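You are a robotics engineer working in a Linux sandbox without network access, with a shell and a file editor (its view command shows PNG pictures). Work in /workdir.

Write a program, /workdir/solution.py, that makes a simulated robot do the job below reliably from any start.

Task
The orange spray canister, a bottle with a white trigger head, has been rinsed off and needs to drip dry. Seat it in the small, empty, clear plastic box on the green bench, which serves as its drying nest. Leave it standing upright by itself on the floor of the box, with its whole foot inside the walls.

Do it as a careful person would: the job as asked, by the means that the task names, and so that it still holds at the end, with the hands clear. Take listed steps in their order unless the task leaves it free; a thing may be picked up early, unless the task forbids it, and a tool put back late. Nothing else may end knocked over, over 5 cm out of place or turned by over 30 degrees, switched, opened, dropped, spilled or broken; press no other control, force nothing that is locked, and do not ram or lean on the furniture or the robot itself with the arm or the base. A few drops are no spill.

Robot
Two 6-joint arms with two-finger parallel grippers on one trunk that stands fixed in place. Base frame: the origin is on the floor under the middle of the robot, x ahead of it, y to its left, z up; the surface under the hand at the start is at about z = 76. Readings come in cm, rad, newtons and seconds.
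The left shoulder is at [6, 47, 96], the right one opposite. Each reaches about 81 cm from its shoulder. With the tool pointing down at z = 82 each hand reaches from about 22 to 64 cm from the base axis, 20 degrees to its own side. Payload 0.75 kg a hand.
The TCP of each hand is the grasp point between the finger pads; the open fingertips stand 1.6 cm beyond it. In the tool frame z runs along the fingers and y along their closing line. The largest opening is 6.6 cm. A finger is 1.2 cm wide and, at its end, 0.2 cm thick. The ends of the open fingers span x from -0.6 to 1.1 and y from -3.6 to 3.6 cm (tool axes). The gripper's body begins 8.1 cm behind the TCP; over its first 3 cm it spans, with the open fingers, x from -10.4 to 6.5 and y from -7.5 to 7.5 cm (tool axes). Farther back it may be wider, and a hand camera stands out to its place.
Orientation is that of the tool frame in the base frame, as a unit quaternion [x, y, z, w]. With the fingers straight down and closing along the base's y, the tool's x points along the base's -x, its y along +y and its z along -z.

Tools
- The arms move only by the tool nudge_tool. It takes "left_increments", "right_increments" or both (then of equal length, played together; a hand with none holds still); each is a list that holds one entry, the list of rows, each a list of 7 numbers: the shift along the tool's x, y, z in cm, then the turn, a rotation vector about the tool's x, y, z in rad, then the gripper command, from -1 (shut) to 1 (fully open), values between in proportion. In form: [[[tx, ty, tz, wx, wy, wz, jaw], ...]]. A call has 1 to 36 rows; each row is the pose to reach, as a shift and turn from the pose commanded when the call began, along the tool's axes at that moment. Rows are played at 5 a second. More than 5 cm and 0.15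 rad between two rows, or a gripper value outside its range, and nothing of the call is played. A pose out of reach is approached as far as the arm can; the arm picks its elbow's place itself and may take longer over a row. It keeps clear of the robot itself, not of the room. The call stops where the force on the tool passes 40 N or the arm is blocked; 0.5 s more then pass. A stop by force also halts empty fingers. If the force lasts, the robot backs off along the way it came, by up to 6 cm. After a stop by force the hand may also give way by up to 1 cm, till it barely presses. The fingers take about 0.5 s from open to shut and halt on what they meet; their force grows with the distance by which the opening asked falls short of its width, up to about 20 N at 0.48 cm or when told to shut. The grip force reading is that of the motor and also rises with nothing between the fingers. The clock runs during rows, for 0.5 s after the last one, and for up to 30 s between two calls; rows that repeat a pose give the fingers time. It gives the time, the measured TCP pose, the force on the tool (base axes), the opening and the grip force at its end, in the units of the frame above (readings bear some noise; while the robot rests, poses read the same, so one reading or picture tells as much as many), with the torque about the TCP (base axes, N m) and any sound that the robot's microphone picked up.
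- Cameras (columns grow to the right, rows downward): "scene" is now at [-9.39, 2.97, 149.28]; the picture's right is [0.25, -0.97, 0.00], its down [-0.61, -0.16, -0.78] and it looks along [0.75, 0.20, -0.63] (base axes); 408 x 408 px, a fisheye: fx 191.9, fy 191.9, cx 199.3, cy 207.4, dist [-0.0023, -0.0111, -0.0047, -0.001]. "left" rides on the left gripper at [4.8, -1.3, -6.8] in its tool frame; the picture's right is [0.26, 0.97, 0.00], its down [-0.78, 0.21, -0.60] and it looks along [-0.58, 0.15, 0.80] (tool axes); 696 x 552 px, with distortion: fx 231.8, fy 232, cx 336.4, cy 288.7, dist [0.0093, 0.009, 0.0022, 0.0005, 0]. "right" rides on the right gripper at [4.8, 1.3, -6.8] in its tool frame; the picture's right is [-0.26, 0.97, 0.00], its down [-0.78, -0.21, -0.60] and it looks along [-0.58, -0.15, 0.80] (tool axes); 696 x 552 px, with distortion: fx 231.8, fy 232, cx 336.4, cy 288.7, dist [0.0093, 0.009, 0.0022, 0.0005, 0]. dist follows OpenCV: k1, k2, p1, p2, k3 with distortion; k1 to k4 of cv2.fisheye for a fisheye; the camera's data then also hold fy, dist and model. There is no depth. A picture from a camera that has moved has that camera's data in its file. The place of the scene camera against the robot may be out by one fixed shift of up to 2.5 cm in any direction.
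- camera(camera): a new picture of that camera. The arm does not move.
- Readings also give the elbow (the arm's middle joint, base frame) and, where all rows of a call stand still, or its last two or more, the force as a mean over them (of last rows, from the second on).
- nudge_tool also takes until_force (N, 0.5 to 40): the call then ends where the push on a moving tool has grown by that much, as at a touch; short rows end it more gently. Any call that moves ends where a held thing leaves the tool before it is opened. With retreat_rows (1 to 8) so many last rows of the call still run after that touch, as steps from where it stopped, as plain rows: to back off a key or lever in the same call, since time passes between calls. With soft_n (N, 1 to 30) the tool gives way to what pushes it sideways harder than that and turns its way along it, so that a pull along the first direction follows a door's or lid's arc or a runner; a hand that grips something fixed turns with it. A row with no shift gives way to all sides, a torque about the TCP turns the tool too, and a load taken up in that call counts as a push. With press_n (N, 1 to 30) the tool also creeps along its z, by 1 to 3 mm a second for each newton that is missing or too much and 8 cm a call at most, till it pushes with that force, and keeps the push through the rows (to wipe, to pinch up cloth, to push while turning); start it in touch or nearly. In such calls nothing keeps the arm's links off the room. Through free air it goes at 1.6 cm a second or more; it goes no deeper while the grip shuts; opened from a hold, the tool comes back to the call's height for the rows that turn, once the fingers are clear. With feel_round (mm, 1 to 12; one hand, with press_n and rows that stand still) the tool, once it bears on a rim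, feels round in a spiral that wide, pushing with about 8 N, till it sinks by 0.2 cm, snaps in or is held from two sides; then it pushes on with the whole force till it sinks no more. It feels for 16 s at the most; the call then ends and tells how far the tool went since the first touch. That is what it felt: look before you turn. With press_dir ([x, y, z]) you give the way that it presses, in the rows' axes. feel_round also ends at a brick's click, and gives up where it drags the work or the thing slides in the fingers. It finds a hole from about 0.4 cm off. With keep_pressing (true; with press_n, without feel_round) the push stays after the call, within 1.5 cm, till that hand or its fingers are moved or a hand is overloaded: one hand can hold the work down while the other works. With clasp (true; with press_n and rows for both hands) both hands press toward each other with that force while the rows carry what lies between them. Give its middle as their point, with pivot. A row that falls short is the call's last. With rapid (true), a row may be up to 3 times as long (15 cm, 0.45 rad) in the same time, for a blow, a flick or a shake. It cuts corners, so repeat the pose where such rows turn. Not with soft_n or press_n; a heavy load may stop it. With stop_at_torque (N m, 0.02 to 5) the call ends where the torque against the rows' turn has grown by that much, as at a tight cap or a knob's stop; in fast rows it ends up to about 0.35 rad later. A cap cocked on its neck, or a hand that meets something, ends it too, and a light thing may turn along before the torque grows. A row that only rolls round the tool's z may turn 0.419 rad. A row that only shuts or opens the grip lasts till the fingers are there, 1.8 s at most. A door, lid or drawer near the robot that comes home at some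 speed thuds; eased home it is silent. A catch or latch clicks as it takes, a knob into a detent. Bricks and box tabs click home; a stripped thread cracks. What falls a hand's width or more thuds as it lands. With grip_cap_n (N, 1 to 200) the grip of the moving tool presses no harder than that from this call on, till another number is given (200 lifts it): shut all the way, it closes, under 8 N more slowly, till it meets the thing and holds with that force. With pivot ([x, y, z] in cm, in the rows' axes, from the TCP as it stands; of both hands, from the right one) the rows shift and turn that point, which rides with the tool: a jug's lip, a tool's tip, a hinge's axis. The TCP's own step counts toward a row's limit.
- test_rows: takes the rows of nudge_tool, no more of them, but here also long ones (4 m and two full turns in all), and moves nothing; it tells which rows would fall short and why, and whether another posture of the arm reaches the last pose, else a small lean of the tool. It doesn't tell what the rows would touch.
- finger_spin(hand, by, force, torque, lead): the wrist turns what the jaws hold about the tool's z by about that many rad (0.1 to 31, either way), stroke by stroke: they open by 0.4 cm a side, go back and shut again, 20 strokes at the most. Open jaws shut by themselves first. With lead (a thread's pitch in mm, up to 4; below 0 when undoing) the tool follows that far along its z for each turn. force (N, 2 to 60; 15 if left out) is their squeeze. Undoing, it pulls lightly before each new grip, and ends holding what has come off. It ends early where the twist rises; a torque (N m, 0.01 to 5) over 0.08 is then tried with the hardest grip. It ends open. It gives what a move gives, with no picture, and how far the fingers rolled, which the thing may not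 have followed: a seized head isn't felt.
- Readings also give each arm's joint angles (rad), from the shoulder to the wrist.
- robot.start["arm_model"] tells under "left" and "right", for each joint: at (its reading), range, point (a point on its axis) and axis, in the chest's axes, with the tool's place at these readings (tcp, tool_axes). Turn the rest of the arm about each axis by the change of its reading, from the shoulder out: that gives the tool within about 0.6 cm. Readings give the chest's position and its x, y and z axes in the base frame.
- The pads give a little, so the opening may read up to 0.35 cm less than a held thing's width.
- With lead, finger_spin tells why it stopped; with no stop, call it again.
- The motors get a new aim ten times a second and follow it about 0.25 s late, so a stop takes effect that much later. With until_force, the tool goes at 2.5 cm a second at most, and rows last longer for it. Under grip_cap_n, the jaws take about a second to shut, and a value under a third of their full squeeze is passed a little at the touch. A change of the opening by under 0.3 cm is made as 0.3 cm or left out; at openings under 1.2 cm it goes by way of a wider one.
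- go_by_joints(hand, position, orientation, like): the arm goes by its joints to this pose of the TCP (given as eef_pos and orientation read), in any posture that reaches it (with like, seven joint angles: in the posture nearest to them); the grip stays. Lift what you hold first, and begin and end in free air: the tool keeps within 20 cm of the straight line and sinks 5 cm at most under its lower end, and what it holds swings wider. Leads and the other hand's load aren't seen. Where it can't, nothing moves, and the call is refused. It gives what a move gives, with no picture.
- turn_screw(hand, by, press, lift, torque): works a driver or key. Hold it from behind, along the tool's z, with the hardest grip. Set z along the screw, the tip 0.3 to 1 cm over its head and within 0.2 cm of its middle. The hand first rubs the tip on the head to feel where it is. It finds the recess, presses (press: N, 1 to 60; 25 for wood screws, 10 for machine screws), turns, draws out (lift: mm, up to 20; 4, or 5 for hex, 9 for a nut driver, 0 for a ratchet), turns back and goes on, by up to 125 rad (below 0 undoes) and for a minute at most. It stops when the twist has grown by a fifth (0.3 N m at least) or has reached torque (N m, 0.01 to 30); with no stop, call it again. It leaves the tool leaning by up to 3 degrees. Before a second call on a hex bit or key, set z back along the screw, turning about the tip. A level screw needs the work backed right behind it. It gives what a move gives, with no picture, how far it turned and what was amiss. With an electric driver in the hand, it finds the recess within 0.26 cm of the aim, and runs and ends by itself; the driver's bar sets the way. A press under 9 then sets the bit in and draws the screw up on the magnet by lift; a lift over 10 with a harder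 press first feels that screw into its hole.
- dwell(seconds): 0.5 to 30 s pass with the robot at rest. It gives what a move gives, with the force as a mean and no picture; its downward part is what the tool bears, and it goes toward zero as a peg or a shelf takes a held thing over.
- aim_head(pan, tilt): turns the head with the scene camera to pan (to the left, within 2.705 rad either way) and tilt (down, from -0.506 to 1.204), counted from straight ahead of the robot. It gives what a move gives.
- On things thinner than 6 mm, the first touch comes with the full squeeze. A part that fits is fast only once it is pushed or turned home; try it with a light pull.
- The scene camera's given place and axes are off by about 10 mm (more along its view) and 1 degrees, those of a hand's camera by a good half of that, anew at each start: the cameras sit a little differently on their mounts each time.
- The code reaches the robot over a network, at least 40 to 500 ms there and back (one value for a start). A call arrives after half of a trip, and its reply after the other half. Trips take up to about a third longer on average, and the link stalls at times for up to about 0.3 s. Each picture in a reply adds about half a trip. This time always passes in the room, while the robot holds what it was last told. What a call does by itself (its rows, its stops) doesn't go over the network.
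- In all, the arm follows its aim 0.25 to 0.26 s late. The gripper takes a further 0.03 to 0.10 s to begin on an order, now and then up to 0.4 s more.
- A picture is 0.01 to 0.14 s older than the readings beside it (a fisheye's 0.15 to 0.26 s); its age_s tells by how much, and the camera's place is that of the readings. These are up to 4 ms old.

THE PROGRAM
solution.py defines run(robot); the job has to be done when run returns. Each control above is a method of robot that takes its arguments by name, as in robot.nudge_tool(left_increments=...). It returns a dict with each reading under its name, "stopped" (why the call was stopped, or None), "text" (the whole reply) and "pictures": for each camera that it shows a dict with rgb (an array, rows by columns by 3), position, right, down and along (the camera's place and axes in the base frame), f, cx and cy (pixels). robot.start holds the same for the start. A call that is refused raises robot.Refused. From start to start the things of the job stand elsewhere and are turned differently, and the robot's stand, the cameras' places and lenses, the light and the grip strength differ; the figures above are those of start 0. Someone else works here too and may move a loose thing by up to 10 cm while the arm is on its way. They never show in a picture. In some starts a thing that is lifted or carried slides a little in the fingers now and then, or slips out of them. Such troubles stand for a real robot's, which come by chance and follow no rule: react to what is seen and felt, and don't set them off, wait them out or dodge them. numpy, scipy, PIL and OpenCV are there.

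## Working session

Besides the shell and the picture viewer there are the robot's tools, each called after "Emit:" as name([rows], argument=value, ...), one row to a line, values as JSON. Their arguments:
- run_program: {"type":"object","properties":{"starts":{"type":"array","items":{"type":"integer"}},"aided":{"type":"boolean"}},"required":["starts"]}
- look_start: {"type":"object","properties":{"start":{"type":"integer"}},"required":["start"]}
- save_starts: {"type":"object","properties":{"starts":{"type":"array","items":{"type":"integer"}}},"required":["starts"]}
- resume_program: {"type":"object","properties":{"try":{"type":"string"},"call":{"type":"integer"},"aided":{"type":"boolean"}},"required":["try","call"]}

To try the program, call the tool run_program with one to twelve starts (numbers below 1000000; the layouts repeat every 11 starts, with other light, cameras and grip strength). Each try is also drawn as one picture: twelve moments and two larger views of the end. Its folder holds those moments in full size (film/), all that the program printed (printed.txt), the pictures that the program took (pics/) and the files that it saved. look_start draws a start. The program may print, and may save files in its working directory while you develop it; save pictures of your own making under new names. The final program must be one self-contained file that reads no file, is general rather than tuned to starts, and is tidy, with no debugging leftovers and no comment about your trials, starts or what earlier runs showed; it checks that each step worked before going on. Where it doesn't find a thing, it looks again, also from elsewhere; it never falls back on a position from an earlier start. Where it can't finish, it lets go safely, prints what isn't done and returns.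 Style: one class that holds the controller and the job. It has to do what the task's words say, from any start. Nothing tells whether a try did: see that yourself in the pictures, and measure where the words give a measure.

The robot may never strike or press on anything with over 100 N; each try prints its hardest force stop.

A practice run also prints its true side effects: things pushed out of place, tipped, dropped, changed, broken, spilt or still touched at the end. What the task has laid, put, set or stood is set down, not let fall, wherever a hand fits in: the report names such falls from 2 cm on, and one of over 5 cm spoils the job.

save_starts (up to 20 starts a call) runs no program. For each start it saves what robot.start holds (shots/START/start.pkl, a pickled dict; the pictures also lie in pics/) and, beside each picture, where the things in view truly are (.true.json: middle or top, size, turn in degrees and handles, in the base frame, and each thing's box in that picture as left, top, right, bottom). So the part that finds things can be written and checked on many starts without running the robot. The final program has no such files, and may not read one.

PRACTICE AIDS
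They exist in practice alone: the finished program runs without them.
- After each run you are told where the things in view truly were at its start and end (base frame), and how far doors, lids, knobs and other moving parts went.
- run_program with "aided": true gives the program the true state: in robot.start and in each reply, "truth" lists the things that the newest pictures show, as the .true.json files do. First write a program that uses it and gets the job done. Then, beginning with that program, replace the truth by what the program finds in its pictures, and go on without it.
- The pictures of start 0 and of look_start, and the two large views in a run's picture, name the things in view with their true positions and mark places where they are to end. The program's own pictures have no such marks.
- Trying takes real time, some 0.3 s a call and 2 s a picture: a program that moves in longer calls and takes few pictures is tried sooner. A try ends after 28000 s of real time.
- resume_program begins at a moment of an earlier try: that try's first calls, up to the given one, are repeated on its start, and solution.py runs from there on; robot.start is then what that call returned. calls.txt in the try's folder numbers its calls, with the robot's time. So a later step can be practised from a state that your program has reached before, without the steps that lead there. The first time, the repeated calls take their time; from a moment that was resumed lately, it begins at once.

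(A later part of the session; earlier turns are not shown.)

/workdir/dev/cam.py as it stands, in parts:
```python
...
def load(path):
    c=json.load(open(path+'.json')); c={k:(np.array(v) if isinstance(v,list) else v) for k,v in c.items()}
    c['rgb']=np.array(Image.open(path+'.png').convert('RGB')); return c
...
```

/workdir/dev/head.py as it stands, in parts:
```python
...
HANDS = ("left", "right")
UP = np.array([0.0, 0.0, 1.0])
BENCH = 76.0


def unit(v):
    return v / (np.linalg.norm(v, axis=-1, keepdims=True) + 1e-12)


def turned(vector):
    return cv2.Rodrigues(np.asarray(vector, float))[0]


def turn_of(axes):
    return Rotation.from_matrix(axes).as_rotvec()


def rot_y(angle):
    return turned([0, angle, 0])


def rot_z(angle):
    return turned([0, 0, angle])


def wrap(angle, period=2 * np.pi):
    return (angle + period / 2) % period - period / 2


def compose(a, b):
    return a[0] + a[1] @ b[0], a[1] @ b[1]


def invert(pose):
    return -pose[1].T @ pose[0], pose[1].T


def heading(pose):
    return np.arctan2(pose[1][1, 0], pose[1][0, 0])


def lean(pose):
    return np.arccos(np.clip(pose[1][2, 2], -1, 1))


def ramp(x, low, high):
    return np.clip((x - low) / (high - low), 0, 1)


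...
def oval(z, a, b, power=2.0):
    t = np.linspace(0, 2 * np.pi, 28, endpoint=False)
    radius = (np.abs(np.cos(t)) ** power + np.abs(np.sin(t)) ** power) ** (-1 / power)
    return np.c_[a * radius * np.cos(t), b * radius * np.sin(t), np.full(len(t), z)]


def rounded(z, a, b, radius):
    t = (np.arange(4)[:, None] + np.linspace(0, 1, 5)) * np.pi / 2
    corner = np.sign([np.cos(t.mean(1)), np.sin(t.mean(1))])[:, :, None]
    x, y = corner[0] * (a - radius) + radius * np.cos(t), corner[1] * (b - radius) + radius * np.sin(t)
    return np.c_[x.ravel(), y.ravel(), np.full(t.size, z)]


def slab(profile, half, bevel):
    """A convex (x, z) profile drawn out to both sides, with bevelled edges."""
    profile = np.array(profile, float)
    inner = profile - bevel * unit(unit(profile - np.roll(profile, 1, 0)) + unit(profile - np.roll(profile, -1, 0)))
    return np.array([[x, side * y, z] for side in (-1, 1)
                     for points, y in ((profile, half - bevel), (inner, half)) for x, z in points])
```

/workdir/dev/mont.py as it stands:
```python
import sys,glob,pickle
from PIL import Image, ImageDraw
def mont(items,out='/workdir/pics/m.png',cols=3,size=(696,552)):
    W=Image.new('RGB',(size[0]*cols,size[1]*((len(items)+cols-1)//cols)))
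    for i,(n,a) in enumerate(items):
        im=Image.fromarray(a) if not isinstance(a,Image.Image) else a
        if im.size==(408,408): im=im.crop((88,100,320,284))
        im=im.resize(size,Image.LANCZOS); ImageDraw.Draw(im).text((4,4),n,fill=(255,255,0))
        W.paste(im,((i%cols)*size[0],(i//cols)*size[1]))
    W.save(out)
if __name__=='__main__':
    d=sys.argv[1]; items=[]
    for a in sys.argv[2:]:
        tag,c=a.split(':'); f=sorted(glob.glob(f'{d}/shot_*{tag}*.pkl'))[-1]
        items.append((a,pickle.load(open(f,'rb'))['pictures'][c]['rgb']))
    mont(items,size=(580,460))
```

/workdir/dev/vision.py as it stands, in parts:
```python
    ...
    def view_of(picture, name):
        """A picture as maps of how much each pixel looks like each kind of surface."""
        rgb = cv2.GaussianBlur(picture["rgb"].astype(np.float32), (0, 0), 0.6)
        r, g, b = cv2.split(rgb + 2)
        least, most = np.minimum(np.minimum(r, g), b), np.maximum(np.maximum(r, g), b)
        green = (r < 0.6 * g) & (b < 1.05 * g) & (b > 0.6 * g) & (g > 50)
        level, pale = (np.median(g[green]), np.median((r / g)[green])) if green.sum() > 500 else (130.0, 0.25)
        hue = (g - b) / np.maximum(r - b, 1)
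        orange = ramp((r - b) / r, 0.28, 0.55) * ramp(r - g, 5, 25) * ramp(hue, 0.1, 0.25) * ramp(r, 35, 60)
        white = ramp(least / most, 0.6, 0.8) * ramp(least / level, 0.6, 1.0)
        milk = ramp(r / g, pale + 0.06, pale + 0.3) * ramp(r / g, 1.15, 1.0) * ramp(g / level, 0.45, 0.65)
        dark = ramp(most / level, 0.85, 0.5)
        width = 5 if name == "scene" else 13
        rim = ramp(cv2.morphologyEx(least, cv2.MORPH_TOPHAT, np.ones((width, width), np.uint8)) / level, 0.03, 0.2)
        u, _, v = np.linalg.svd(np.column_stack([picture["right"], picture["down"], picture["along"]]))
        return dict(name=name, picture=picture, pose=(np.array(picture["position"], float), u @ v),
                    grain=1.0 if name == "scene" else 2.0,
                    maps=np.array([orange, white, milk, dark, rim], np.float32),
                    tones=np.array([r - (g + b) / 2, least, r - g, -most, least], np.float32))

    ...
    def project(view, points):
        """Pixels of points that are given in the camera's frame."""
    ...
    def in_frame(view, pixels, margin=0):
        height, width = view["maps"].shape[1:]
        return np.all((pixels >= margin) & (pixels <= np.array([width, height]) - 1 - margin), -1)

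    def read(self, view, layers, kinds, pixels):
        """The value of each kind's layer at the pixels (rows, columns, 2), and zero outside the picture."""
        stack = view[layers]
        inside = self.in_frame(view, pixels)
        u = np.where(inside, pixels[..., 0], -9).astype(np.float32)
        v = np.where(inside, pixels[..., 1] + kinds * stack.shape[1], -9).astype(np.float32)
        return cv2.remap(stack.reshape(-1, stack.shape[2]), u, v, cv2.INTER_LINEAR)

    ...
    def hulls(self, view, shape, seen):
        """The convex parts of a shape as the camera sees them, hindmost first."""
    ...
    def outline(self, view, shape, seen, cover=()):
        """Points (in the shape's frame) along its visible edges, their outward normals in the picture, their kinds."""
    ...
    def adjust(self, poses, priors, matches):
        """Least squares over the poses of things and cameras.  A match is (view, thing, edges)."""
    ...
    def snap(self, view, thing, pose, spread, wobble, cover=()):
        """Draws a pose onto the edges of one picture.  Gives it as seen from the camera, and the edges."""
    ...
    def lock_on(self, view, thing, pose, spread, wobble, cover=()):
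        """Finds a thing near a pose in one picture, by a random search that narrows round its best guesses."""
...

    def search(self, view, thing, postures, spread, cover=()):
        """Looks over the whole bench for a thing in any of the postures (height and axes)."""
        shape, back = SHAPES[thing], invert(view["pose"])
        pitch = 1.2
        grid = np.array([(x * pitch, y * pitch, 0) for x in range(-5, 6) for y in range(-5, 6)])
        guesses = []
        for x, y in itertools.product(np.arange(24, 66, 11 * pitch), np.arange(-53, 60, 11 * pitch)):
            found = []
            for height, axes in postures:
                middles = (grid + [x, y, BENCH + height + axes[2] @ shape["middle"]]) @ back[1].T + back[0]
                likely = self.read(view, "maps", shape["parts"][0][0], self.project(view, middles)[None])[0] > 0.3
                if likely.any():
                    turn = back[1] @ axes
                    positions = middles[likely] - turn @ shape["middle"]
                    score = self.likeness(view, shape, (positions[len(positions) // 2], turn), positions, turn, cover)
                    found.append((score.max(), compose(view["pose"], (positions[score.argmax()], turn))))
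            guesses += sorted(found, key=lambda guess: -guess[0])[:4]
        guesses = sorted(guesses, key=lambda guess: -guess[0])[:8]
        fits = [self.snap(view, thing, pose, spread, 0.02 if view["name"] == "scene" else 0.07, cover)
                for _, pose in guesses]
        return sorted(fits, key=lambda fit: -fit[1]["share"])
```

View /workdir/pics/m.png

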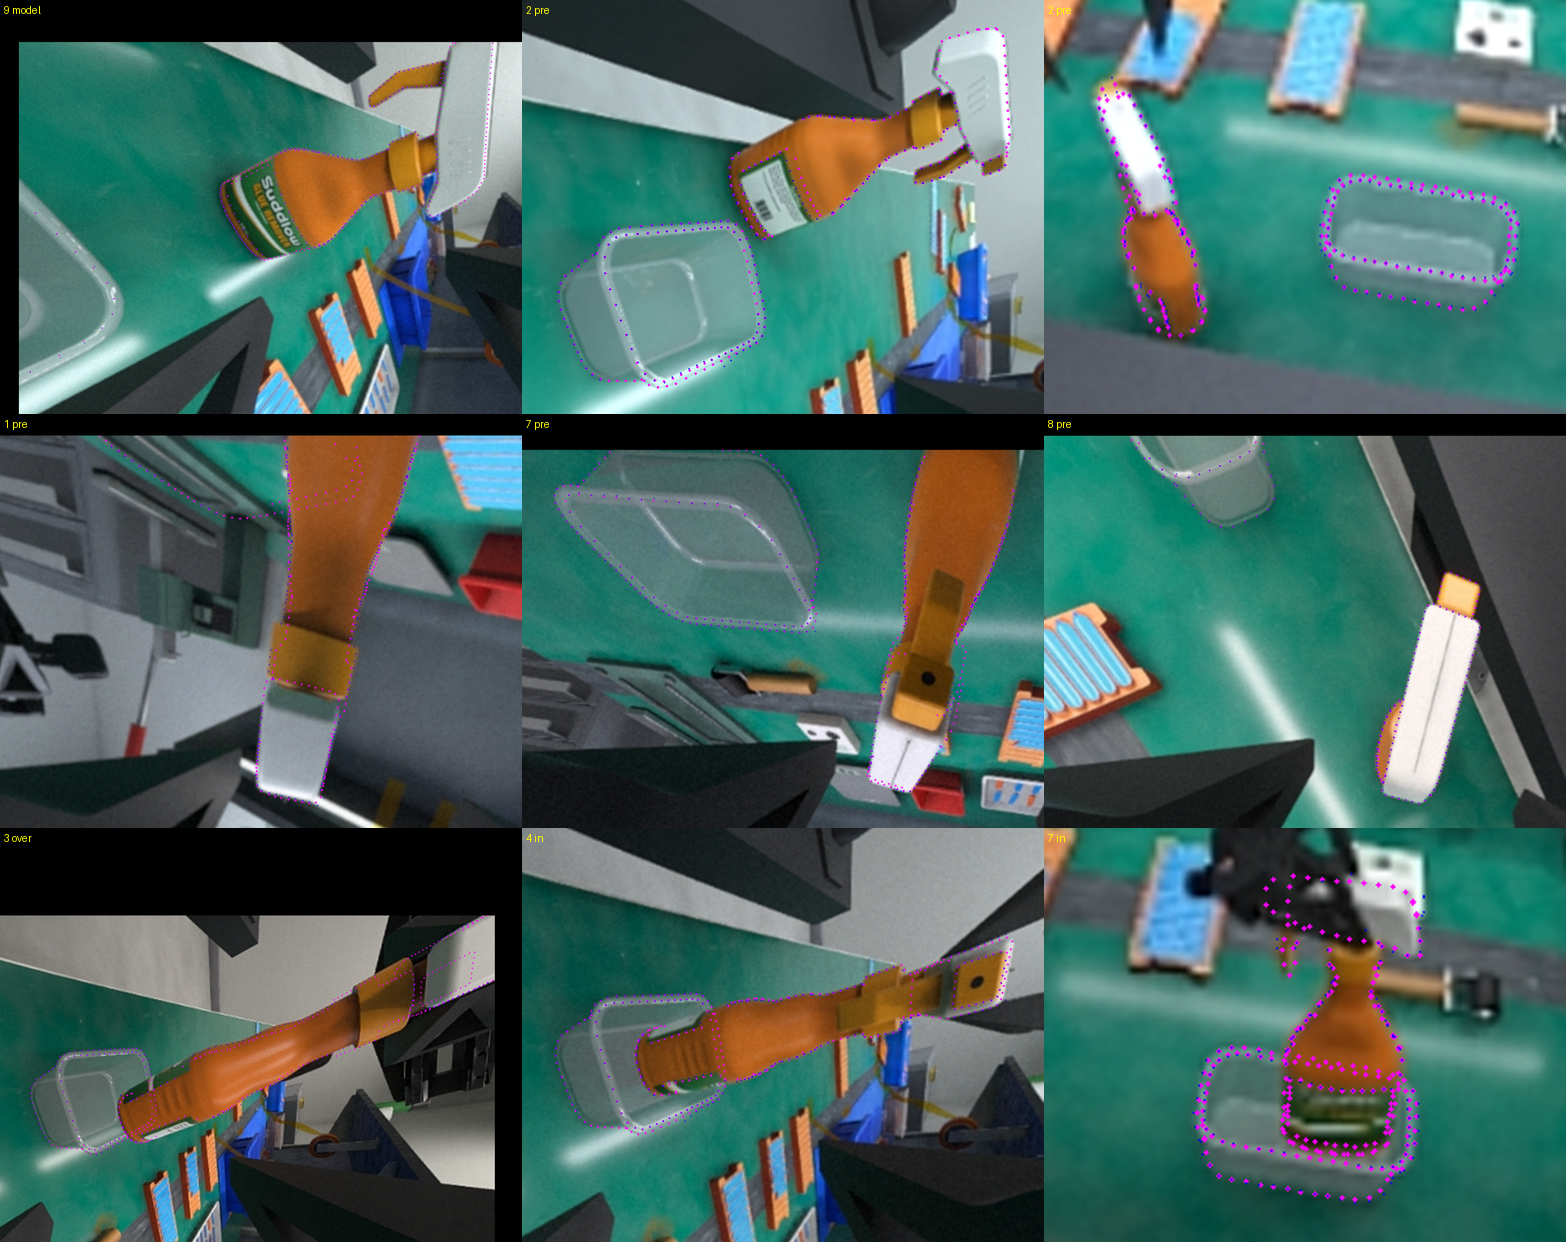

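```bash
cd /workdir; ls runs/004_start8/pics | tr '\n' ' '; echo; tail -22 runs/004_start8/calls.txt | tr '\n' ';'; python3 - <<'E'
import pickle,json,numpy as np
np.set_printoptions(precision=3,suppress=True,linewidth=200)
d=pickle.load(open('shots/4/start.pkl','rb'))
print(d['arm_model']['left'])
for t in json.load(open('shots/4/pics/000_scene.true.json'))['things']: print(t)
P=pickle.load(open('dev/params.pkl','rb'))
for p in P:
    for k,v in p.items(): print(k,np.round(v,2).tolist())
for s in range(11):
    T={t['name']:t for t in json.load(open(f'shots/{s}/pics/000_scene.true.json'))['things']}
    d=pickle.load(open(f'shots/{s}/start.pkl','rb'))
    print(s,T['glue remover spray']['centre'],T['glue remover spray']['yaw'],T['clear lidded box']['centre'],d['left_eef_pos'],d['right_eef_pos'])
E
```

```text
000_left.json 000_left.png 000_right.json 000_right.png 000_scene.json 000_scene.png 002_scene.json 002_scene.png 005_scene.json 005_scene.png 006_right.json 006_right.png 008_scene.json 008_scene.png 010_scene.json 010_scene.png 011_left.json 011_left.png 012_right.json 012_right.png 014_scene.json 014_scene.png 015_left.json 015_left.png 017_scene.json 017_scene.png 018_left.json 018_left.png 020_scene.json 020_scene.png 021_left.json 021_left.png 022_right.json 022_right.png 025_scene.json 025_scene.png 026_left.json 026_left.png 027_right.json 027_right.png 029_scene.json 029_scene.png 031_scene.json 031_scene.png 033_scene.json 033_scene.png 034_left.json 034_left.png 035_right.json 035_right.png 037_scene.json 037_scene.png 038_right.json 038_right.png 041_scene.json 041_scene.png 042_left.json 042_left.png 043_right.json 043_right.png 
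21 15.7 s camera;22 15.8 s camera;23 20.9 s nudge_tool;24 20.9 s camera;25 21.0 s camera;26 21.1 s camera;27 21.9 s nudge_tool;28 22.0 s camera;29 22.8 s nudge_tool;30 22.9 s camera;31 24.7 s nudge_tool;32 24.8 s camera;33 24.9 s camera;34 25.0 s camera;35 27.2 s nudge_tool;36 27.2 s camera;37 27.4 s camera;38 29.0 s nudge_tool;39 30.5 s nudge_tool;40 30.6 s camera;41 30.7 s camera;42 30.8 s camera;{'at': [0.36146, 0.01239, 0.0, 1.79053, 0.0014, 1.34582, 0.35989], 'range': [[-3.05433, 3.05433], [-1.81514, 1.22173], [0.0, 0.0], [0.03491, 3.10669], [-3.05433, 3.05433], [-1.8326, 2.19911], [-3.05433, 3.05433]], 'point': [[6.0, 47.0, -4.8], [6.0, 47.0, 0.0], [6.0, 47.0, 0.0], [11.92, 44.76, 29.92], [30.12, 37.88, 25.32], [39.22, 34.44, 23.02], [39.15, 34.45, 12.55]], 'axis': [[0.0, 0.0, -1.0], [0.3537, 0.9354, 0.0], [0.0, 0.0, 0.0], [0.3537, 0.9354, 0.0], [-0.9103, 0.3442, 0.23], [0.3534, 0.9355, -0.0013], [0.0072, -0.0013, 1.0]], 'slides': [False, False, False, False, False, False, False], 'tcp': [39.09, 34.46, 3.05], 'tool_axes': [[-1.0, 0.0005, 0.0064], [0.0005, 1.0, 0.0013], [-0.0064, 0.0013, -1.0]]}
{'name': 'glue remover spray', 'centre': [39.2, 25.2, 87.2], 'size': [9.9, 5.2, 22.5], 'yaw': 140.0, 'tilt': 0, 'foot_top_z': [76.0, 98.5], 'box': [116, 109, 150, 162]}
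{'name': 'sample box', 'top': [33.0, 0.0, 76.4], 'size': [13.0, 5.8], 'yaw': -90.0}
{'name': 'glue remover spray trigger', 'centre': [41.5, 23.2, 94.0], 'handles': [[42.0, 22.7, 93.5]], 'moves': 'turns', 'axis': [0.64, 0.76, 0.0], 'pivot': [41.2, 23.4, 96.3], 'now': -0.0, 'shut_open': [0.0, 20.0]}
{'name': 'plastic cover', 'centre': [49.9, 29.4, 77.6], 'size': [6.2, 1.3, 0.5], 'yaw': -94.0, 'tilt': 0, 'foot_top_z': [77.3, 77.8]}
{'name': 'plastic cover', 'centre': [51.3, 29.2, 77.6], 'size': [6.2, 1.3, 0.5], 'yaw': -94.0, 'tilt': 0, 'foot_top_z': [77.3, 77.8]}
{'name': 'plastic cover', 'centre': [52.8, 29.1, 77.6], 'size': [6.2, 1.3, 0.5], 'yaw': -94.0, 'tilt': 0, 'foot_top_z': [77.3, 77.8]}
{'name': 'plastic cover', 'centre': [54.3, 29.3, 77.6], 'size': [6.2, 1.3, 0.5], 'yaw': -94.0, 'tilt': 0, 'foot_top_z': [77.3, 77.8]}
{'name': 'plastic cover', 'centre': [55.8, 29.1, 77.6], 'size': [6.2, 1.3, 0.5], 'yaw': -94.0, 'tilt': 0, 'foot_top_z': [77.3, 77.8]}
{'name': 'clear lidded box', 'centre': [33.0, 0.0, 79.0], 'size': [16.2, 9.0, 6.1], 'yaw': -90.0, 'tilt': 0, 'foot_top_z': [76.0, 82.1], 'box': [175, 144, 216, 168]}
{'name': 'plastic cover', 'centre': [57.2, 28.8, 77.6], 'size': [6.2, 1.3, 0.5], 'yaw': -94.0, 'tilt': 0, 'foot_top_z': [77.3, 77.8]}
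{'name': 'grooved jig number 7', 'centre': [56.5, 29.0, 76.8], 'size': [7.2, 16.8, 1.6], 'yaw': -94.0, 'tilt': 0, 'foot_top_z': [76.0, 77.6], 'box': [131, 114, 149, 138]}
{'name': 'chipped cover', 'centre': [58.8, 29.5, 77.6], 'size': [5.4, 1.3, 0.5], 'yaw': -94.0, 'tilt': 0, 'foot_top_z': [77.3, 77.8]}
{'name': 'grooved jig number 5', 'centre': [56.5, 45.0, 76.8], 'size': [7.2, 16.8, 1.6], 'yaw': -87.0, 'tilt': 0, 'foot_top_z': [76.0, 77.6], 'box': [101, 116, 121, 144]}
{'name': 'plastic cover', 'centre': [49.8, 13.0, 77.6], 'size': [6.2, 1.3, 0.5], 'yaw': -90.0, 'tilt': 0, 'foot_top_z': [77.3, 77.8]}
{'name': 'plastic cover', 'centre': [51.3, 13.1, 77.6], 'size': [6.2, 1.3, 0.5], 'yaw': -90.0, 'tilt': 0, 'foot_top_z': [77.3, 77.8]}
{'name': 'plastic cover', 'centre': [52.8, 13.1, 77.6], 'size': [6.2, 1.3, 0.5], 'yaw': -90.0, 'tilt': 0, 'foot_top_z': [77.3, 77.8]}
body [[0.0, 3.32, 1.88, 2.42], [0.52, 4.04, 2.6, 2.62], [8.21, 4.05, 2.53, 2.61], [9.26, 3.69, 2.38, 2.54], [10.4, 3.14, 1.93, 2.43], [12.0, 2.29, 1.82, 2.31], [13.2, 1.65, 1.62, 2.04], [14.19, 1.31, 1.33, 1.97], [16.4, 1.31, 1.31, 1.99]]
cyl [[16.43, 18.21, 1.62], [18.43, 19.38, 1.05]]
trigger [[3.27, 19.85], [4.0, 20.22], [4.64, 17.66], [4.37, 15.75], [3.87, 15.69], [4.01, 17.71]]
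head [[-2.32, 22.18], [4.27, 22.45], [4.41, 20.52], [0.97, 19.52], [-1.94, 19.3], [-3.4, 18.42], [-4.0, 18.66], [-3.55, 20.63], [-3.03, 21.75]]
nozzle [4.46, 5.73, 20.77, 22.26]
half [0.7, 1.2, 0.78, 0.19]
label [1.5, 7.43, 3.63]
foot [0.1, 7.03, 3.65, 2.2]
lip [5.7, 7.65, 4.03, 1.83]
rim [6.1, 8.1, 4.5, 2.54]
thick [0.47]
crest [5.77, 7.64, 4.2, 2.15]
sec [[1.6, -0.1, 0.88, 3.26, 3.45], [-2.0, -1.45, 1.49, 3.57, 4.92]]
0 [32.4, 23.9, 87.2] 116.0 [33.0, -5.0, 79.0] [33.8, 24.59, 101.47] [28.68, -4.56, 106.38]
1 [40.4, 6.4, 87.2] 144.0 [38.0, -10.0, 79.0] [31.83, 15.48, 105.75] [31.85, -15.51, 104.06]
2 [26.0, 20.9, 87.2] -142.0 [33.0, 0.0, 79.0] [47.22, 37.42, 101.89] [28.94, -1.23, 94.99]
3 [34.9, 16.9, 87.2] -116.0 [43.0, -15.0, 79.0] [31.08, 17.03, 106.32] [33.83, -10.32, 102.86]
4 [39.2, 25.2, 87.2] 140.0 [33.0, 0.0, 79.0] [39.06, 34.44, 99.04] [29.0, -0.92, 106.66]
5 [26.8, 17.1, 87.2] 95.0 [33.0, 0.0, 79.0] [41.33, 31.9, 103.28] [28.4, -6.05, 106.92]
6 [32.2, 23.1, 87.2] -90.0 [33.0, -5.0, 79.0] [33.59, 24.97, 106.53] [28.93, -2.23, 101.56]
7 [28.4, 16.1, 87.2] -23.0 [33.0, -5.0, 79.0] [33.56, 24.88, 104.99] [35.03, -4.84, 99.69]
8 [29.5, 31.9, 87.2] 48.0 [33.0, 0.0, 79.0] [33.9, 37.56, 102.96] [28.56, 4.71, 94.9]
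9 [34.0, 18.7, 87.2] 6.0 [33.0, -5.0, 79.0] [37.66, 31.37, 100.35] [34.14, -9.34, 101.36]
10 [36.6, 28.0, 87.2] 145.0 [33.0, 0.0, 79.0] [41.74, 40.82, 106.53] [28.83, 2.12, 94.88]
```

```bash
mkdir -p /workdir/src && cd /workdir/src && cp ../dev/head.py a_head.py && cat > b_shapes.py <<'E'


# Kinds of surface.  A shape is a list of convex parts, each with its kind and its corners.
ORANGE, WHITE, MILK, DARK, RIM = range(5)


def bottle_shape():
    """The origin is under the middle of the foot and x points along the nozzle."""
    rings = [oval(*ring) for ring in (
        (0, 3.32, 1.88, 2.4), (0.52, 4.04, 2.6, 2.6), (8.21, 4.05, 2.53, 2.6), (9.26, 3.69, 2.38, 2.5),
        (10.4, 3.14, 1.93, 2.4), (12, 2.29, 1.82, 2.3), (13.2, 1.65, 1.62), (14.2, 1.31, 1.31), (16.4, 1.31, 1.31))]
    parts = [(ORANGE, np.vstack(pair)) for pair in zip(rings, rings[1:])]
    parts += [(ORANGE, np.vstack([oval(low, radius, radius), oval(high, radius, radius)]))
              for low, high, radius in ((16.43, 18.21, 1.62), (18.43, 19.38, 1.05))]
    parts += [(ORANGE, slab([(3.27, 19.85), (4.0, 20.22), (4.64, 17.66), (4.01, 17.71)], 0.7, 0.1)),
              (ORANGE, slab([(4.01, 17.71), (4.64, 17.66), (4.37, 15.75), (3.87, 15.69)], 0.7, 0.1)),
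              (WHITE, slab([(-2.32, 22.18), (4.27, 22.45), (4.41, 20.52), (0.97, 19.52), (-1.94, 19.3),
                            (-3.55, 20.63), (-3.03, 21.75)], 1.2, 0.19)),
              (WHITE, slab([(-1.94, 19.3), (-3.4, 18.42), (-4.0, 18.66), (-3.55, 20.63), (-3.03, 21.75)], 1.2, 0.19)),
              (ORANGE, slab([(4.46, 20.77), (5.73, 20.77), (5.73, 22.26), (4.46, 22.26)], 0.78, 0.1))]

    low, high, end, half, power = 1.5, 7.43, 3.63, np.array([4.04, 2.6, 1]), 2.6
    label = [(x, z, (0, 0, way)) for x in np.linspace(-end, end, 11)[1:-1] for z, way in ((low, 1), (high, -1))]
    label += [(x, z, (-np.sign(x), 0, 0)) for x in (-end, end) for z in np.linspace(low, high, 10)[1:-1]]
    points = np.array([(x, side * half[1] * (1 - abs(x / half[0]) ** power) ** (1 / power), z)
                       for side in (-1, 1) for x, z, _ in label])
    facing = unit(np.sign(points) * np.abs(points / half) ** (power - 1) / half * [1, 1, 0])
    across = np.array([inward for _, _, inward in label] * 2, float)
    across = unit(across - facing * (across * facing).sum(1, keepdims=True))

    def order(part, eye):
        if part[0] == WHITE:
            return 1 if eye[2] > 19.4 else -1
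        return 2 if part[1][:, 0].min() > 4 and eye[0] > 4.4 else 0

    return dict(parts=parts, order=order, middle=10 * UP, marks=(ORANGE, points, facing, across),
                blank=lambda p: (p[:, 2] > low - 0.1) & (p[:, 2] < high + 0.2) & (np.abs(p[:, 0]) < end + 0.25),
                balls=np.array([(0, 0, 3, 4.3), (0, 0, 8, 4.2), (0, 0, 13, 2.3), (0, 0, 17, 2), (-2.5, 0, 20.4, 2),
                                (0, 0, 21, 1.8), (2.5, 0, 21, 1.8), (4.6, 0, 21.4, 1.4), (4.2, 0, 17.4, 1.5)]))


def box_shape():
    """The origin is under the middle of the floor and x points along the long side."""
    parts = [(MILK, np.vstack([rounded(0.1, 7.03, 3.65, 2.2), rounded(5.7, 7.65, 4.03, 1.83)])),
             (MILK, np.vstack([rounded(BOX_HEIGHT, 8.1, 4.5, 2.54), rounded(5.63, 8.1, 4.5, 2.54)]))]
    crest = rounded(5.77, 7.64, 4.2, 2.15)
    sides = np.roll(crest, -1, 0) - crest
    counts = [1, 1, 1, 1, 12, 1, 1, 1, 1, 5] * 2
    points = np.array([corner + side * (k + 0.5) / count
                       for corner, side, count in zip(crest, sides, counts) for k in range(count)])
    marks = RIM, points, np.tile(UP, (len(points), 1)), np.repeat(unit(np.cross(sides, UP)), counts, 0)
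    return dict(parts=parts, order=lambda part, eye: 0, middle=3 * UP, marks=marks,
                blank=lambda p: np.zeros(len(p), bool),
                balls=np.array([(x, y, 3.6, 3.4) for x in (-5.5, -1.8, 1.8, 5.5) for y in (-2, 2)]))


def finger_shape():
    """The ends of the open fingers, in the tool frame."""
    sections = (1.6, (-0.1, 0.88), (3.26, 3.45)), (-2.0, (-1.45, 1.49), (3.57, 4.92))
    parts = [(DARK, np.array([(x, side * y, z) for z, xs, ys in sections for x in xs for y in ys])) for side in (-1, 1)]
    return dict(parts=parts, order=lambda part, eye: 0, middle=np.zeros(3), blank=lambda p: p[:, 2] < -1.7)


SHAPES = dict(bottle=bottle_shape(), box=box_shape(), fingers=finger_shape())
STEP_FILTER = np.array([1, 1.5, 1.5, 1, 0, -1, -1.5, -1.5, -1]) / 5
RIDGE_FILTER = np.array([-0.35, -0.1, 0.1, 0.25, 0.3, 0.25, 0.1, -0.1, -0.35])

# Balls (x, y, z, radius) that fill the hand, in the tool frame: fingers first, then body, camera and wrist.
FINGER_BALLS = [(0.3, side * y, z, radius) for side in (-1, 1)
                for y, z, radius in ((3.5, 1, 0.7), (3.9, -1.5, 1.2), (4.5, -4, 1.8), (5, -6.5, 2.3))]
HAND_BALLS = np.array(FINGER_BALLS + [(x, y, -10.1, 2) for x in (-4, 0, 4.5) for y in (-5.5, 0, 5.5)] + [
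    (-8.4, 0, -10.1, 2), (4.8, 0, -7.8, 2.2), (-9, 0, -12, 3), (0, 0, -14, 4), (0, 0, -20, 4.5)])
E
python3 - <<'E'
s=open('a_head.py').read()
s=s.replace('''BENCH = 76.0
''','''CAMERAS = HANDS + ("scene",)
BENCH = 76.0                        # height of the bench
PLATE = (20.5, 84.0)                # front edge and top of the plate that the arms stand on
BOX_HEIGHT, BOX_FLOOR = 6.1, 0.4
BOTTLE_HEIGHT = 22.5
HEAD_GRIP = 20.4                    # height over the foot at which the head is pinched
LOW, HIGH = 3.0, BOX_HEIGHT + 2.0   # how high the foot is carried over the bench and over the box
STANDOFF = 10.0
ATTEMPTS = 10
STILL = (np.zeros(3), np.eye(3))
''').rstrip()+'\n'
s=s.replace('''def ramp(''','''def shifted(pose, by):
    return pose[0] + by, pose[1]


def placed(balls, pose):
    return np.c_[balls[:, :3] @ pose[1].T + pose[0], balls[:, 3]]


def path_through(poses, step, turn_step=0.1):
    """Poses along the straight lines from the first pose through all the others."""
    path = []
    for a, b in zip(poses, poses[1:]):
        turn = turn_of(b[1] @ a[1].T)
        count = int(max(np.linalg.norm(b[0] - a[0]) / step, np.linalg.norm(turn) / turn_step)) + 1
        path += [(a[0] + (b[0] - a[0]) * t, turned(turn * t) @ a[1]) for t in np.arange(1, count + 1) / count]
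    return path


def ramp(''')
open('a_head.py','w').write(s)
E
cat > c_init.py <<'E'


class Job:
    def __init__(self, robot):
        self.robot, self.now = robot, robot.start
        self.dice = np.random.default_rng(0)
        self.arm = {hand: self.measure_arm(hand) for hand in HANDS}
        self.aim = {hand: self.reading(hand) for hand in HANDS}     # the poses last commanded
        self.jaw = dict.fromkeys(HANDS, 1.0)
        self.mount = dict.fromkeys(CAMERAS, STILL)    # each camera on its mount, against its given place
        self.error = dict.fromkeys(CAMERAS, STILL)    # each camera as last fitted, against its mounted place
        self.tips = {}                                # each tool frame as its own camera sees it
        self.where = {}                               # the poses of bottle and box
        self.hand = None                              # the hand that is at the bottle
        self.grip = None                              # the bottle in that hand's tool frame, while it is held

E
cp ../dev/vision.py d_vision.py
cat > e_look.py <<'E'

    # ------------------------------------------------------------------ looking

    def view(self, name):
        view = self.view_of(self.robot.camera(camera=name)["pictures"][name], name)
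        view["pose"] = compose(view["pose"], self.mount[name])
        return view

    def calibrate(self, hand):
        """Finds how a hand's camera sits on its mount, from the open fingers in its picture."""
        self.mount[hand] = STILL
        view = self.view(hand)
        given = compose(invert(view["pose"]), self.reading(hand))
        seen, edges = self.lock_on(view, "fingers", self.reading(hand), [0.6] * 3 + [0.01] * 3, 0.01)
        self.tips[hand] = seen if edges["share"] > 0.55 else given
        self.mount[hand] = compose(given, invert(self.tips[hand]))
        return edges["share"] > 0.55

    def expect(self, thing, pose):
        """What to expect of a thing that was last taken to be at this pose: a pose and its spread."""
        if thing == "bottle" and self.grip is not None:
            return pose, [1.5, 1.5, 1.5, 0.12, 0.12, 0.15]
        level = np.array([*pose[0][:2], BENCH]), rot_z(heading(pose))
        if thing == "box":
            return level, [1.5, 1.5, 0.15, 0.01, 0.01, 0.15]
        if lean(pose) < 0.08 and abs(pose[0][2] - BENCH) < 1.2:
            return level, [1.5, 1.5, 0.5, 0.05, 0.05, 0.15]
        return pose, [1.5, 1.5, 1.0, 0.12, 0.12, 0.15]

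    def fuse(self, views, things, matches):
        """Fits things and cameras to all pictures at once and drops the matches that disagree with the rest."""
        priors = {view["name"]: (view["pose"], [1.5] * 3 + [0.017] * 3 if view["name"] == "scene" else
                                 [0.7] * 3 + [0.07] * 3) for view in views}
        for thing, pose in things.items():
            pose, spread = self.expect(thing, pose)
            priors[thing] = pose, [8, 8, *spread[2:5], 9]
        while True:
            poses = {name: prior[0] for name, prior in priors.items()}
            for _ in range(3):
                poses = self.adjust(poses, priors, matches)
            again = [(view, thing, self.edges(view, SHAPES[thing], compose(invert(poses[view["name"]]), poses[thing]),
                                              4, view["cover"] if thing == "box" else ())) for view, thing, _ in matches]
            kept = [new[2]["share"] / old[2]["share"] for old, new in zip(matches, again)]
            strained = max(np.linalg.norm(turn_of(poses[view["name"]][1] @ view["pose"][1].T))
                           / priors[view["name"]][1][5] for view in views) > 4
            if not matches or (min(kept) > 0.6 and not strained):
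                return self.adjust(poses, priors, again), again
            weakest = np.argmin([match[2]["share"] * match[2]["count"] ** 0.3 for match in again])
            matches = matches[:weakest] + matches[weakest + 1:]

    def confirm(self, views, thing, pose):
        """Tests a guess against all pictures.  Gives the weight of the evidence, a better pose and the matches."""
        pose, spread = self.expect(thing, pose)
        matches = []
        for view in views:
            seen = compose(invert(compose(view["pose"], self.error[view["name"]])), pose)
            cover = view["cover"] if thing == "box" else ()
            points = self.outline(view, SHAPES[thing], seen, cover)[0]
            if self.in_frame(view, self.project(view, points @ seen[1].T + seen[0])).sum() > 25:
                _, edges = self.lock_on(view, thing, compose(view["pose"], seen), spread, view["wobble"], cover)
                if edges["share"] > 0.3 and edges["count"] > 20:
                    matches.append((view, thing, edges))
        poses, matches = self.fuse(views, {thing: pose}, matches)
        return sum(max(0, edges["share"] - 0.25) for _, _, edges in matches), poses[thing], matches

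    def hunt(self, views, thing, best):
        """Searches all pictures for a thing and gives the guess that they bear out best."""
        yaws = [rot_z(yaw) for yaw in np.arange(0, 2 * np.pi, np.pi / 8)]
        rounds = [[(0, rot_z(yaw)) for yaw in np.arange(0, np.pi, np.pi / 12)]] if thing == "box" else [
            [(0, yaw) for yaw in yaws],
            [(2.6, yaw @ turned([side * np.pi / 2, 0, 0])) for yaw in yaws for side in (-1, 1)]]
        for postures in rounds:
            leads = [(edges["share"], compose(view["pose"], seen)) for view in views for seen, edges in self.search(
                view, thing, postures, view["cover"] if thing == "box" else ())[:2] if edges["share"] > 0.25]
            tried = []
            for _, pose in sorted(leads, key=lambda lead: -lead[0]):
                if len(tried) < 3 and all(np.linalg.norm(pose[0] - other) > 4 for other in tried):
                    tried.append(pose[0])
                    for flip in (0, np.pi) if thing == "bottle" else (0,):
                        best = max(best, self.confirm(views, thing, (pose[0], pose[1] @ rot_z(flip))),
                                   key=lambda guess: guess[0])
            if best[0] > 2 * ENOUGH:
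                break
        return best

    def look(self, anew=False):
        """Measures bottle, box and hands in new pictures.  Gives for each thing the cameras that saw it."""
        views = [self.view(name) for name in CAMERAS]
        if self.grip is not None:
            self.where["bottle"] = compose(self.tool(self.hand), self.grip)
        things, matches = {}, []
        for thing in ("bottle", "box"):
            best = self.confirm(views, thing, self.where[thing]) if thing in self.where else (0, None, [])
            if (anew or best[0] < ENOUGH) and not (thing == "bottle" and self.grip is not None):
                best = self.hunt(views, thing, best)
            if best[0] >= ENOUGH:
                things[thing] = best[1]
                matches += best[2]
            if thing == "bottle" and things:
                for view in views:
                    eye = self.fuse(views, things, matches)[0][view["name"]]
                    view["cover"] = self.hulls(view, SHAPES[thing], compose(invert(eye), things[thing]))
        poses, matches = self.fuse(views, things, matches)
        seen = dict(bottle=set(), box=set())
        for view, thing, _ in matches:
            seen[thing].add(view["name"])
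            self.where[thing] = poses[thing]
            self.error[view["name"]] = compose(invert(view["pose"]), poses[view["name"]])
        if self.grip is not None and seen["bottle"]:
            self.grip = compose(invert(self.tool(self.hand)), self.where["bottle"])
        return seen
E
python3 - <<'E'
s=open('/workdir/src/d_vision.py').read()
s=s.replace('''grain=1.0 if name == "scene" else 2.0,''','''grain=1.0 if name == "scene" else 2.0, wobble=0.02 if name == "scene" else 0.07, cover=(),''')
s=s.replace('def search(self, view, thing, postures, spread, cover=()):','def search(self, view, thing, postures, cover=()):')
s=s.replace('''        fits = [self.snap(view, thing, pose, spread, 0.02 if view["name"] == "scene" else 0.07, cover)
                for _, pose in guesses]''','''        fits = [self.snap(view, thing, pose, [2, 2, 0.2, 0.02, 0.02, 9], view["wobble"], cover) for _, pose in guesses]''')
open('/workdir/src/d_vision.py','w').write(s)
s=open('/workdir/src/a_head.py').read()
s=s.replace('ATTEMPTS = 10\n','ENOUGH = 0.28                       # weight of evidence at which a thing counts as seen\nATTEMPTS = 10\n')
open('/workdir/src/a_head.py','w').write(s)
E
cat > f_arms.py <<'E'

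    # ------------------------------------------------------------------ the arms' geometry

    def measure_arm(self, hand):
        """Link lengths and joint ranges, from the robot's model turned back to zero readings."""
        model, chest, real = self.now["arm_model"][hand], self.now["chest position"], [0, 1, 3, 4, 5, 6]
        points = np.vstack([np.array(model["point"])[real], model["tcp"]]) + chest
        axes, at = unit(np.array(model["axis"])[real]), np.array(model["at"])[real]
        for i in reversed(range(6)):
            back = turned(-axes[i] * at[i])
            points[i + 1:] = (points[i + 1:] - points[i]) @ back.T + points[i]
            axes[i + 1:] = axes[i + 1:] @ back.T
        upper = points[2] - points[1]
        return dict(shoulder=points[1], upper=np.linalg.norm(upper), bend=np.arctan2(upper[0], upper[2]),
                    fore=np.linalg.norm(points[4] - points[2]), tool=np.linalg.norm(points[6] - points[4]),
                    sign=np.sign(axes.sum(1)), range=np.array(model["range"])[real])

    @staticmethod
    def other(hand):
        return HANDS[hand == "left"]

    def reading(self, hand):
        return np.array(self.now[hand + "_eef_pos"]), Rotation.from_quat(self.now[hand + "_orientation"]).as_matrix()

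    def tool(self, hand):
        """The tool's pose: its reading, corrected by what its camera last showed."""
        return compose(compose(self.reading(hand), invert(self.tips[hand])), compose(self.error[hand], self.tips[hand]))

    def joints(self, hand):
        return np.delete(self.now[hand + "_joint angles"], 2)

    def forward(self, hand, joints):
        """The tool's pose, the elbow and the wrist."""
        arm = self.arm[hand]
        q = joints * arm["sign"]
        elbow = arm["shoulder"] + rot_z(q[0]) @ rot_y(q[1] + arm["bend"])[:, 2] * arm["upper"]
        fore = rot_z(q[0]) @ rot_y(q[1] + q[2])
        wrist = elbow + fore[:, 2] * arm["fore"]
        axes = fore @ rot_z(q[3]) @ rot_y(q[4]) @ rot_z(q[5])
        return (wrist + axes[:, 2] * arm["tool"], axes), elbow, wrist

    def inverse(self, hand, pose):
        """The postures that reach a pose within the joints' ranges."""
        arm = self.arm[hand]
        wrist = pose[0] - pose[1][:, 2] * arm["tool"] - arm["shoulder"]
        span = np.linalg.norm(wrist)
        cosine = (span ** 2 - arm["upper"] ** 2 - arm["fore"] ** 2) / (2 * arm["upper"] * arm["fore"])
        if abs(cosine) >= 1:
            return []
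        knee, waist = np.arccos(cosine), np.arctan2(wrist[1], wrist[0])
        pitch = np.arccos(wrist[2] / span) - np.arctan2(arm["fore"] * np.sin(knee), arm["upper"] + arm["fore"] * cosine)
        m = (rot_z(waist) @ rot_y(pitch + knee)).T @ pose[1]
        postures = [arm["sign"] * [waist, pitch - arm["bend"], knee + arm["bend"], np.arctan2(s * m[1, 2], s * m[0, 2]),
                                   s * np.arccos(np.clip(m[2, 2], -1, 1)), np.arctan2(s * m[2, 1], -s * m[2, 0])]
                    for s in (1, -1)]
        return [q for q in postures if np.all((q > arm["range"][:, 0] + 0.08) & (q < arm["range"][:, 1] - 0.08))]

    def follow(self, hand, joints, path):
        """The postures along a path, or None if the arm can't follow it smoothly."""
        postures = [joints]
        for pose in path:
            near = [q for q in self.inverse(hand, pose) if np.abs(q - postures[-1]).max() < 0.55]
            if not near:
                return None
            postures.append(near[0])
        return np.array(postures)

    def strain(self, hand, postures):
        """A cost for coming near a joint's end, a straight wrist or a straight elbow."""
        arm = self.arm[hand]
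        room = np.minimum(postures - arm["range"][:, 0], arm["range"][:, 1] - postures).min()
        return 9 * (max(0, 0.35 - room) + max(0, 0.5 - np.abs(postures[:, 4]).min())
                    + max(0, 0.85 - (postures[:, 2] - arm["bend"]).min()))

    def balls(self, hand, joints):
        """Balls that fill the hand, the upper arm and the forearm."""
        pose, elbow, wrist = self.forward(hand, joints)
        links = [(*(a + (b - a) * t), 4.5) for a, b in ((self.arm[hand]["shoulder"], elbow), (elbow, wrist))
                 for t in (0.4, 0.6, 0.8, 1.0)]
        return np.vstack([placed(HAND_BALLS, pose), links])

    def obstacles(self, *things):
        return np.vstack([np.zeros((0, 4))] + [placed(SHAPES[thing]["balls"], self.where[thing])
                                               for thing in things if thing in self.where])

    def clearance(self, hand, joints, obstacles, floor=BENCH):
        """The least gap between an arm and the floor, the robot's plate, its own shoulder and the obstacles."""
        def gaps(to):
            return (np.linalg.norm(balls[:, None, :3] - to[:, :3], axis=2) - to[:, 3]).min(1, initial=np.inf)

        balls, count, shoulder = self.balls(hand, joints), len(HAND_BALLS), self.arm[hand]["shoulder"]
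        own = gaps(np.array([(*(shoulder - 8 * UP), 10), (*shoulder, 7), *balls[count:count + 4]]))
        own[count:] = np.inf
        plate = np.linalg.norm(np.maximum(balls[:, [0, 2]] - PLATE, 0), axis=1)
        return (np.min([balls[:, 2] - floor, plate, own, gaps(obstacles)], 0) - balls[:, 3]).min()

    def route(self, hand, goal, floor=BENCH + 6):
        """Postures that lead to the goal with room to spare, or None."""
        start, idle = self.joints(hand), self.other(hand)
        obstacles = np.vstack([self.obstacles("bottle", "box"), self.balls(idle, self.joints(idle))])
        ends = [(q, self.clearance(hand, q, obstacles, floor)) for q in (start, goal)]

        def free(a, b):
            return all(self.clearance(hand, q, obstacles, floor)
                       > min(3.5, *(gap - 0.3 + 8 * np.abs(q - end).max() for end, gap in ends))
                       for q in np.linspace(a, b, int(np.abs(b - a).max() / 0.06) + 2)[1:])

        def raised(q, by):
            return np.clip(q - [0, by, 0, 0, 0, 0], *(self.arm[hand]["range"] + [0.1, -0.1]).T)

        ways = [[]] + [[raised(q, by) for q in via] for by in (0.2, 0.4, 0.6, 0.9)
                       for via in ([(start + goal) / 2], [start], [goal], [start, goal])]
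        return next((way + [goal] for way in ways if all(map(free, [start] + way, way + [goal]))), None)

    # ------------------------------------------------------------------ moving

    def note(self, hand, reply, aim):
        """Takes in the reply to a move; a move that was stopped is a setback."""
        self.now = reply
        self.aim[hand] = self.reading(hand) if reply["stopped"] else aim
        if reply["stopped"]:
            raise RuntimeError(f"the {hand} hand was stopped: {reply['stopped']}")

    def travel(self, hand, way):
        for joints in way:
            pose = self.forward(hand, joints)[0]
            self.note(hand, self.robot.go_by_joints(
                hand=hand, position=pose[0].tolist(), orientation=Rotation.from_matrix(pose[1]).as_quat().tolist(),
                like=np.insert(joints, 2, 0.0).tolist()), pose)

    def play(self, hand, aims, jaws=None):
        jaws = [self.jaw[hand]] * len(aims) if jaws is None else jaws
        for first in range(0, len(aims), 36):
            part = list(zip(aims, jaws))[first:first + 36]
            steps = [(compose(invert(self.aim[hand]), aim), jaw) for aim, jaw in part]
            rows = [[*step[0].tolist(), *turn_of(step[1]).tolist(), float(jaw)] for step, jaw in steps]
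            self.jaw[hand] = part[-1][1]
            self.note(hand, self.robot.nudge_tool(**{hand + "_increments": [rows]}), part[-1][0])

    def move(self, hand, *poses, step=1.5):
        """Takes the tool along straight lines, its command staying as far ahead of it as it is now."""
        at, aim = self.tool(hand), self.aim[hand]
        self.play(hand, path_through([aim] + [(pose[0] - at[0] + aim[0], pose[1] @ at[1].T @ aim[1])
                                              for pose in poses], step))

    def reach(self, hand, *poses, step=1.5, within=0.3):
        """Moves, then makes up for what the soft joints have fallen short by."""
        self.move(hand, *poses, step=step)
        for _ in range(2):
            miss = compose(invert(poses[-1]), self.tool(hand))
            if np.linalg.norm(miss[0]) < within and np.linalg.norm(turn_of(miss[1])) < 0.1 * within:
                break
            self.move(hand, poses[-1], step=step)

    def set_jaws(self, hand, jaws):
        self.play(hand, [self.aim[hand]] * len(jaws), jaws)
E
cat > ../build.sh <<'E'
#!/bin/bash
# usage: build.sh [dev]
cd /workdir/src
cat a_head.py b_shapes.py c_init.py d_vision.py e_look.py f_arms.py g_job.py > /workdir/dev/prog.py
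if [ "$1" = dev ]; then cat /workdir/dev/prog.py z_dev.py > /workdir/solution.py
elif [ "$1" = final ]; then cp /workdir/dev/prog.py /workdir/solution.py; fi
E
chmod +x ../build.sh; echo > g_job.py; ../build.sh
cat > ../dev/off.py <<'E'
from prog import *
import pickle,glob,time,json
from mont import mont
np.set_printoptions(precision=2,suppress=True,linewidth=190)
def truth(T):
    b=T['glue remover spray']; x=T['clear lidded box']
    R=rot_z(np.radians(b['yaw']+180))
    return dict(bottle=(np.array(b['centre'])-R@[.65,0,11.25],R),box=(np.array([*x['centre'][:2],76.]),rot_z(np.radians(x['yaw']))))
class Fake:
    def __init__(s,start): s.start=start; s.pics=start['pictures']
    def camera(s,camera): return {'pictures':s.pics}
def job(s):
    d=pickle.load(open(f'/workdir/shots/{s}/start.pkl','rb')); J=Job(Fake(d))
    for h in HANDS: J.calibrate(h)
    return J
def draw(J,view,fits):
    im=view['picture']['rgb'].copy(); s=3; im=cv2.resize(im,None,fx=s,fy=s,interpolation=cv2.INTER_CUBIC); allp=[]
    for thing,seen in fits.items():
        pts,n,k=J.outline(view,SHAPES[thing],seen); px=J.project(view,pts@seen[1].T+seen[0]); allp.append(px[J.in_frame(view,px)])
        for p in px: cv2.circle(im,tuple(np.clip((p+.5)*s,-99,9999).astype(int).tolist()),3 if view['grain']>1 else 1,(255,0,255),-1)
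    allp=np.vstack(allp) if allp else []
    if len(allp):
        lo,hi=allp.min(0)*s,allp.max(0)*s; c=(lo+hi)/2; w=max((hi-lo)[0],(hi-lo)[1]*1.26)*.6+30
        M=np.array([[1,0,w-c[0]],[0,1,w/1.26-c[1]]]); im=cv2.warpAffine(im,M,(int(2*w),int(2*w/1.26)))
    return im
E
cat > ../dev/t3.py <<'E'
from off import *
for s in range(20):
    J=job(s); t=time.time()
    T=truth({t['name']:t for t in json.load(open(f'../shots/{s}/pics/000_scene.true.json'))['things']})
    seen=J.look(); out=f'{s:2d}'
    for k,per in (('bottle',2*np.pi),('box',np.pi)):
        if seen[k]: p=J.where[k]; out+=f' | {k} {p[0]-T[k][0]} yaw {np.degrees(wrap(heading(p)-heading(T[k]),per)):4.0f} lean {np.degrees(lean(p)):.1f} {"".join(sorted(c[0] for c in seen[k]))}'
        else: out+=f' | {k} MISSED'
    print(out,f'{time.time()-t:.1f}s')
E
cd ../dev; python3 t3.py
```

```text
 0 | bottle [ 0.04 -0.17 -0.2 ] yaw    1 lean 0.5 lrs | box [ 0.33 -0.2   0.02] yaw    0 lean 0.4 lrs 7.5s
 1 | bottle [-0.36 -0.14 -0.07] yaw    0 lean 1.0 lrs | box [-0.31  0.03  0.01] yaw    0 lean 0.3 lrs 8.9s
 2 | bottle [ 0.04  0.5  -0.35] yaw  180 lean 1.4 rs | box [-0.14  0.34  0.04] yaw   -0 lean 0.1 rs 6.6s
 3 | bottle [0.42 0.24 0.23] yaw    2 lean 0.4 lrs | box [1.05 0.46 0.02] yaw    0 lean 0.2 lrs 7.7s
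 4 | bottle [ 0.78  0.71 -0.31] yaw    1 lean 0.6 lrs | box [0.94 0.65 0.08] yaw   -0 lean 0.5 rs 7.0s
 5 | bottle [-0.15  0.74 -0.07] yaw   -1 lean 0.4 rs | box [-0.05  0.68  0.04] yaw    0 lean 0.5 rs 8.4s
 6 | bottle [ 0.47 -0.49 -0.23] yaw    1 lean 0.5 lrs | box [ 0.59 -0.07  0.04] yaw    1 lean 0.3 lrs 6.8s
 7 | bottle [ 0.33 -0.24 -0.04] yaw    1 lean 0.2 lrs | box [-0.01 -0.04  0.03] yaw   -0 lean 0.2 lrs 6.5s
 8 | bottle [ 0.45  1.08 -0.11] yaw   -2 lean 1.3 lrs | box [-0.51  0.54 -0.  ] yaw   -1 lean 0.3 rs 7.7s
 9 | bottle [ 0.14 -0.36 -0.19] yaw    0 lean 0.7 lrs | box [ 0.01 -0.26  0.02] yaw   -0 lean 0.2 rs 9.2s
10 | bottle [-0.96  0.67  0.05] yaw   -1 lean 0.9 lrs | box [-0.5   0.71  0.02] yaw    0 lean 0.3 rs 10.8s
11 | bottle [-0.07 -0.63  0.04] yaw   -2 lean 0.7 lrs | box [ 0.13 -0.44 -0.  ] yaw    0 lean 0.4 rs 6.5s
12 | bottle [-0.18 -0.33 -0.33] yaw    1 lean 0.5 lrs | box [-0.29 -0.25  0.02] yaw   -0 lean 0.2 lrs 8.4s
13 | bottle [-0.16  0.72 -0.38] yaw   -0 lean 0.5 rs | box [-0.42  0.52  0.05] yaw   -1 lean 0.2 rs 7.7s
14 | bottle [0.76 0.75 0.01] yaw -177 lean 0.2 lrs | box [0.81 0.7  0.05] yaw   -1 lean 0.6 rs 11.3s
15 | bottle [ 0.79  0.3  -0.16] yaw    1 lean 0.5 lrs | box [0.9  0.31 0.06] yaw    0 lean 0.5 lrs 9.4s
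16 | bottle [-0.05  0.24 -0.04] yaw    1 lean 0.2 lrs | box [0.09 0.21 0.06] yaw    1 lean 0.5 lrs 10.2s
17 | bottle [ 0.69 -0.19 -0.36] yaw    4 lean 0.4 lrs | box [ 0.4  -0.25  0.07] yaw   -1 lean 0.3 rs 7.8s
18 | bottle [0.45 0.08 0.08] yaw    1 lean 0.5 lrs | box [-0.    0.19  0.02] yaw   -1 lean 0.1 lrs 8.7s
19 | bottle [ 0.16  1.42 -0.35] yaw   -1 lean 0.7 ls | box [0.09 1.05 0.01] yaw    0 lean 0.2 rs 9.8s
```

```bash
cd /workdir/dev; cat > t4.py <<'E'
from off import *
items=[]
for s in (2,14,13):
    J=job(s); J.look(); views=[J.view(n) for n in CAMERAS]
    for flip in (0,np.pi):
        p=J.where['bottle']; ev,pose,m=J.confirm(views,'bottle',(p[0],p[1]@rot_z(flip)))
        print(s,flip,ev,[(v['name'],round(e['share'],2),e['count']) for v,_,e in m])
        poses,_=J.fuse(views,{'bottle':pose},m)
        for v in views[1:]: items.append((f'{s} {flip:.0f} {v["name"]}',draw(J,v,{'bottle':compose(invert(poses[v['name']]),poses['bottle'])})))
mont(items,cols=4,size=(400,318))
E
python3 t4.py
```

```text
2 0 0.918573148705599 [('right', np.float64(0.68), np.int64(30)), ('scene', np.float64(0.74), np.int64(89))]
2 3.141592653589793 0.8846429595640952 [('right', np.float64(0.66), np.int64(29)), ('scene', np.float64(0.73), np.int64(92))]
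14 0 1.2707067885485528 [('left', np.float64(0.83), np.int64(104)), ('right', np.float64(0.6), np.int64(44)), ('scene', np.float64(0.6), np.int64(69))]
14 3.141592653589793 1.3267567567567569 [('left', np.float64(0.72), np.int64(108)), ('right', np.float64(0.6), np.int64(45)), ('scene', np.float64(0.76), np.int64(84))]
13 0 0.9504675991061822 [('right', np.float64(0.72), np.int64(62)), ('scene', np.float64(0.73), np.int64(82))]
13 3.141592653589793 0.9436951266064384 [('right', np.float64(0.72), np.int64(63)), ('scene', np.float64(0.72), np.int64(78))]
```

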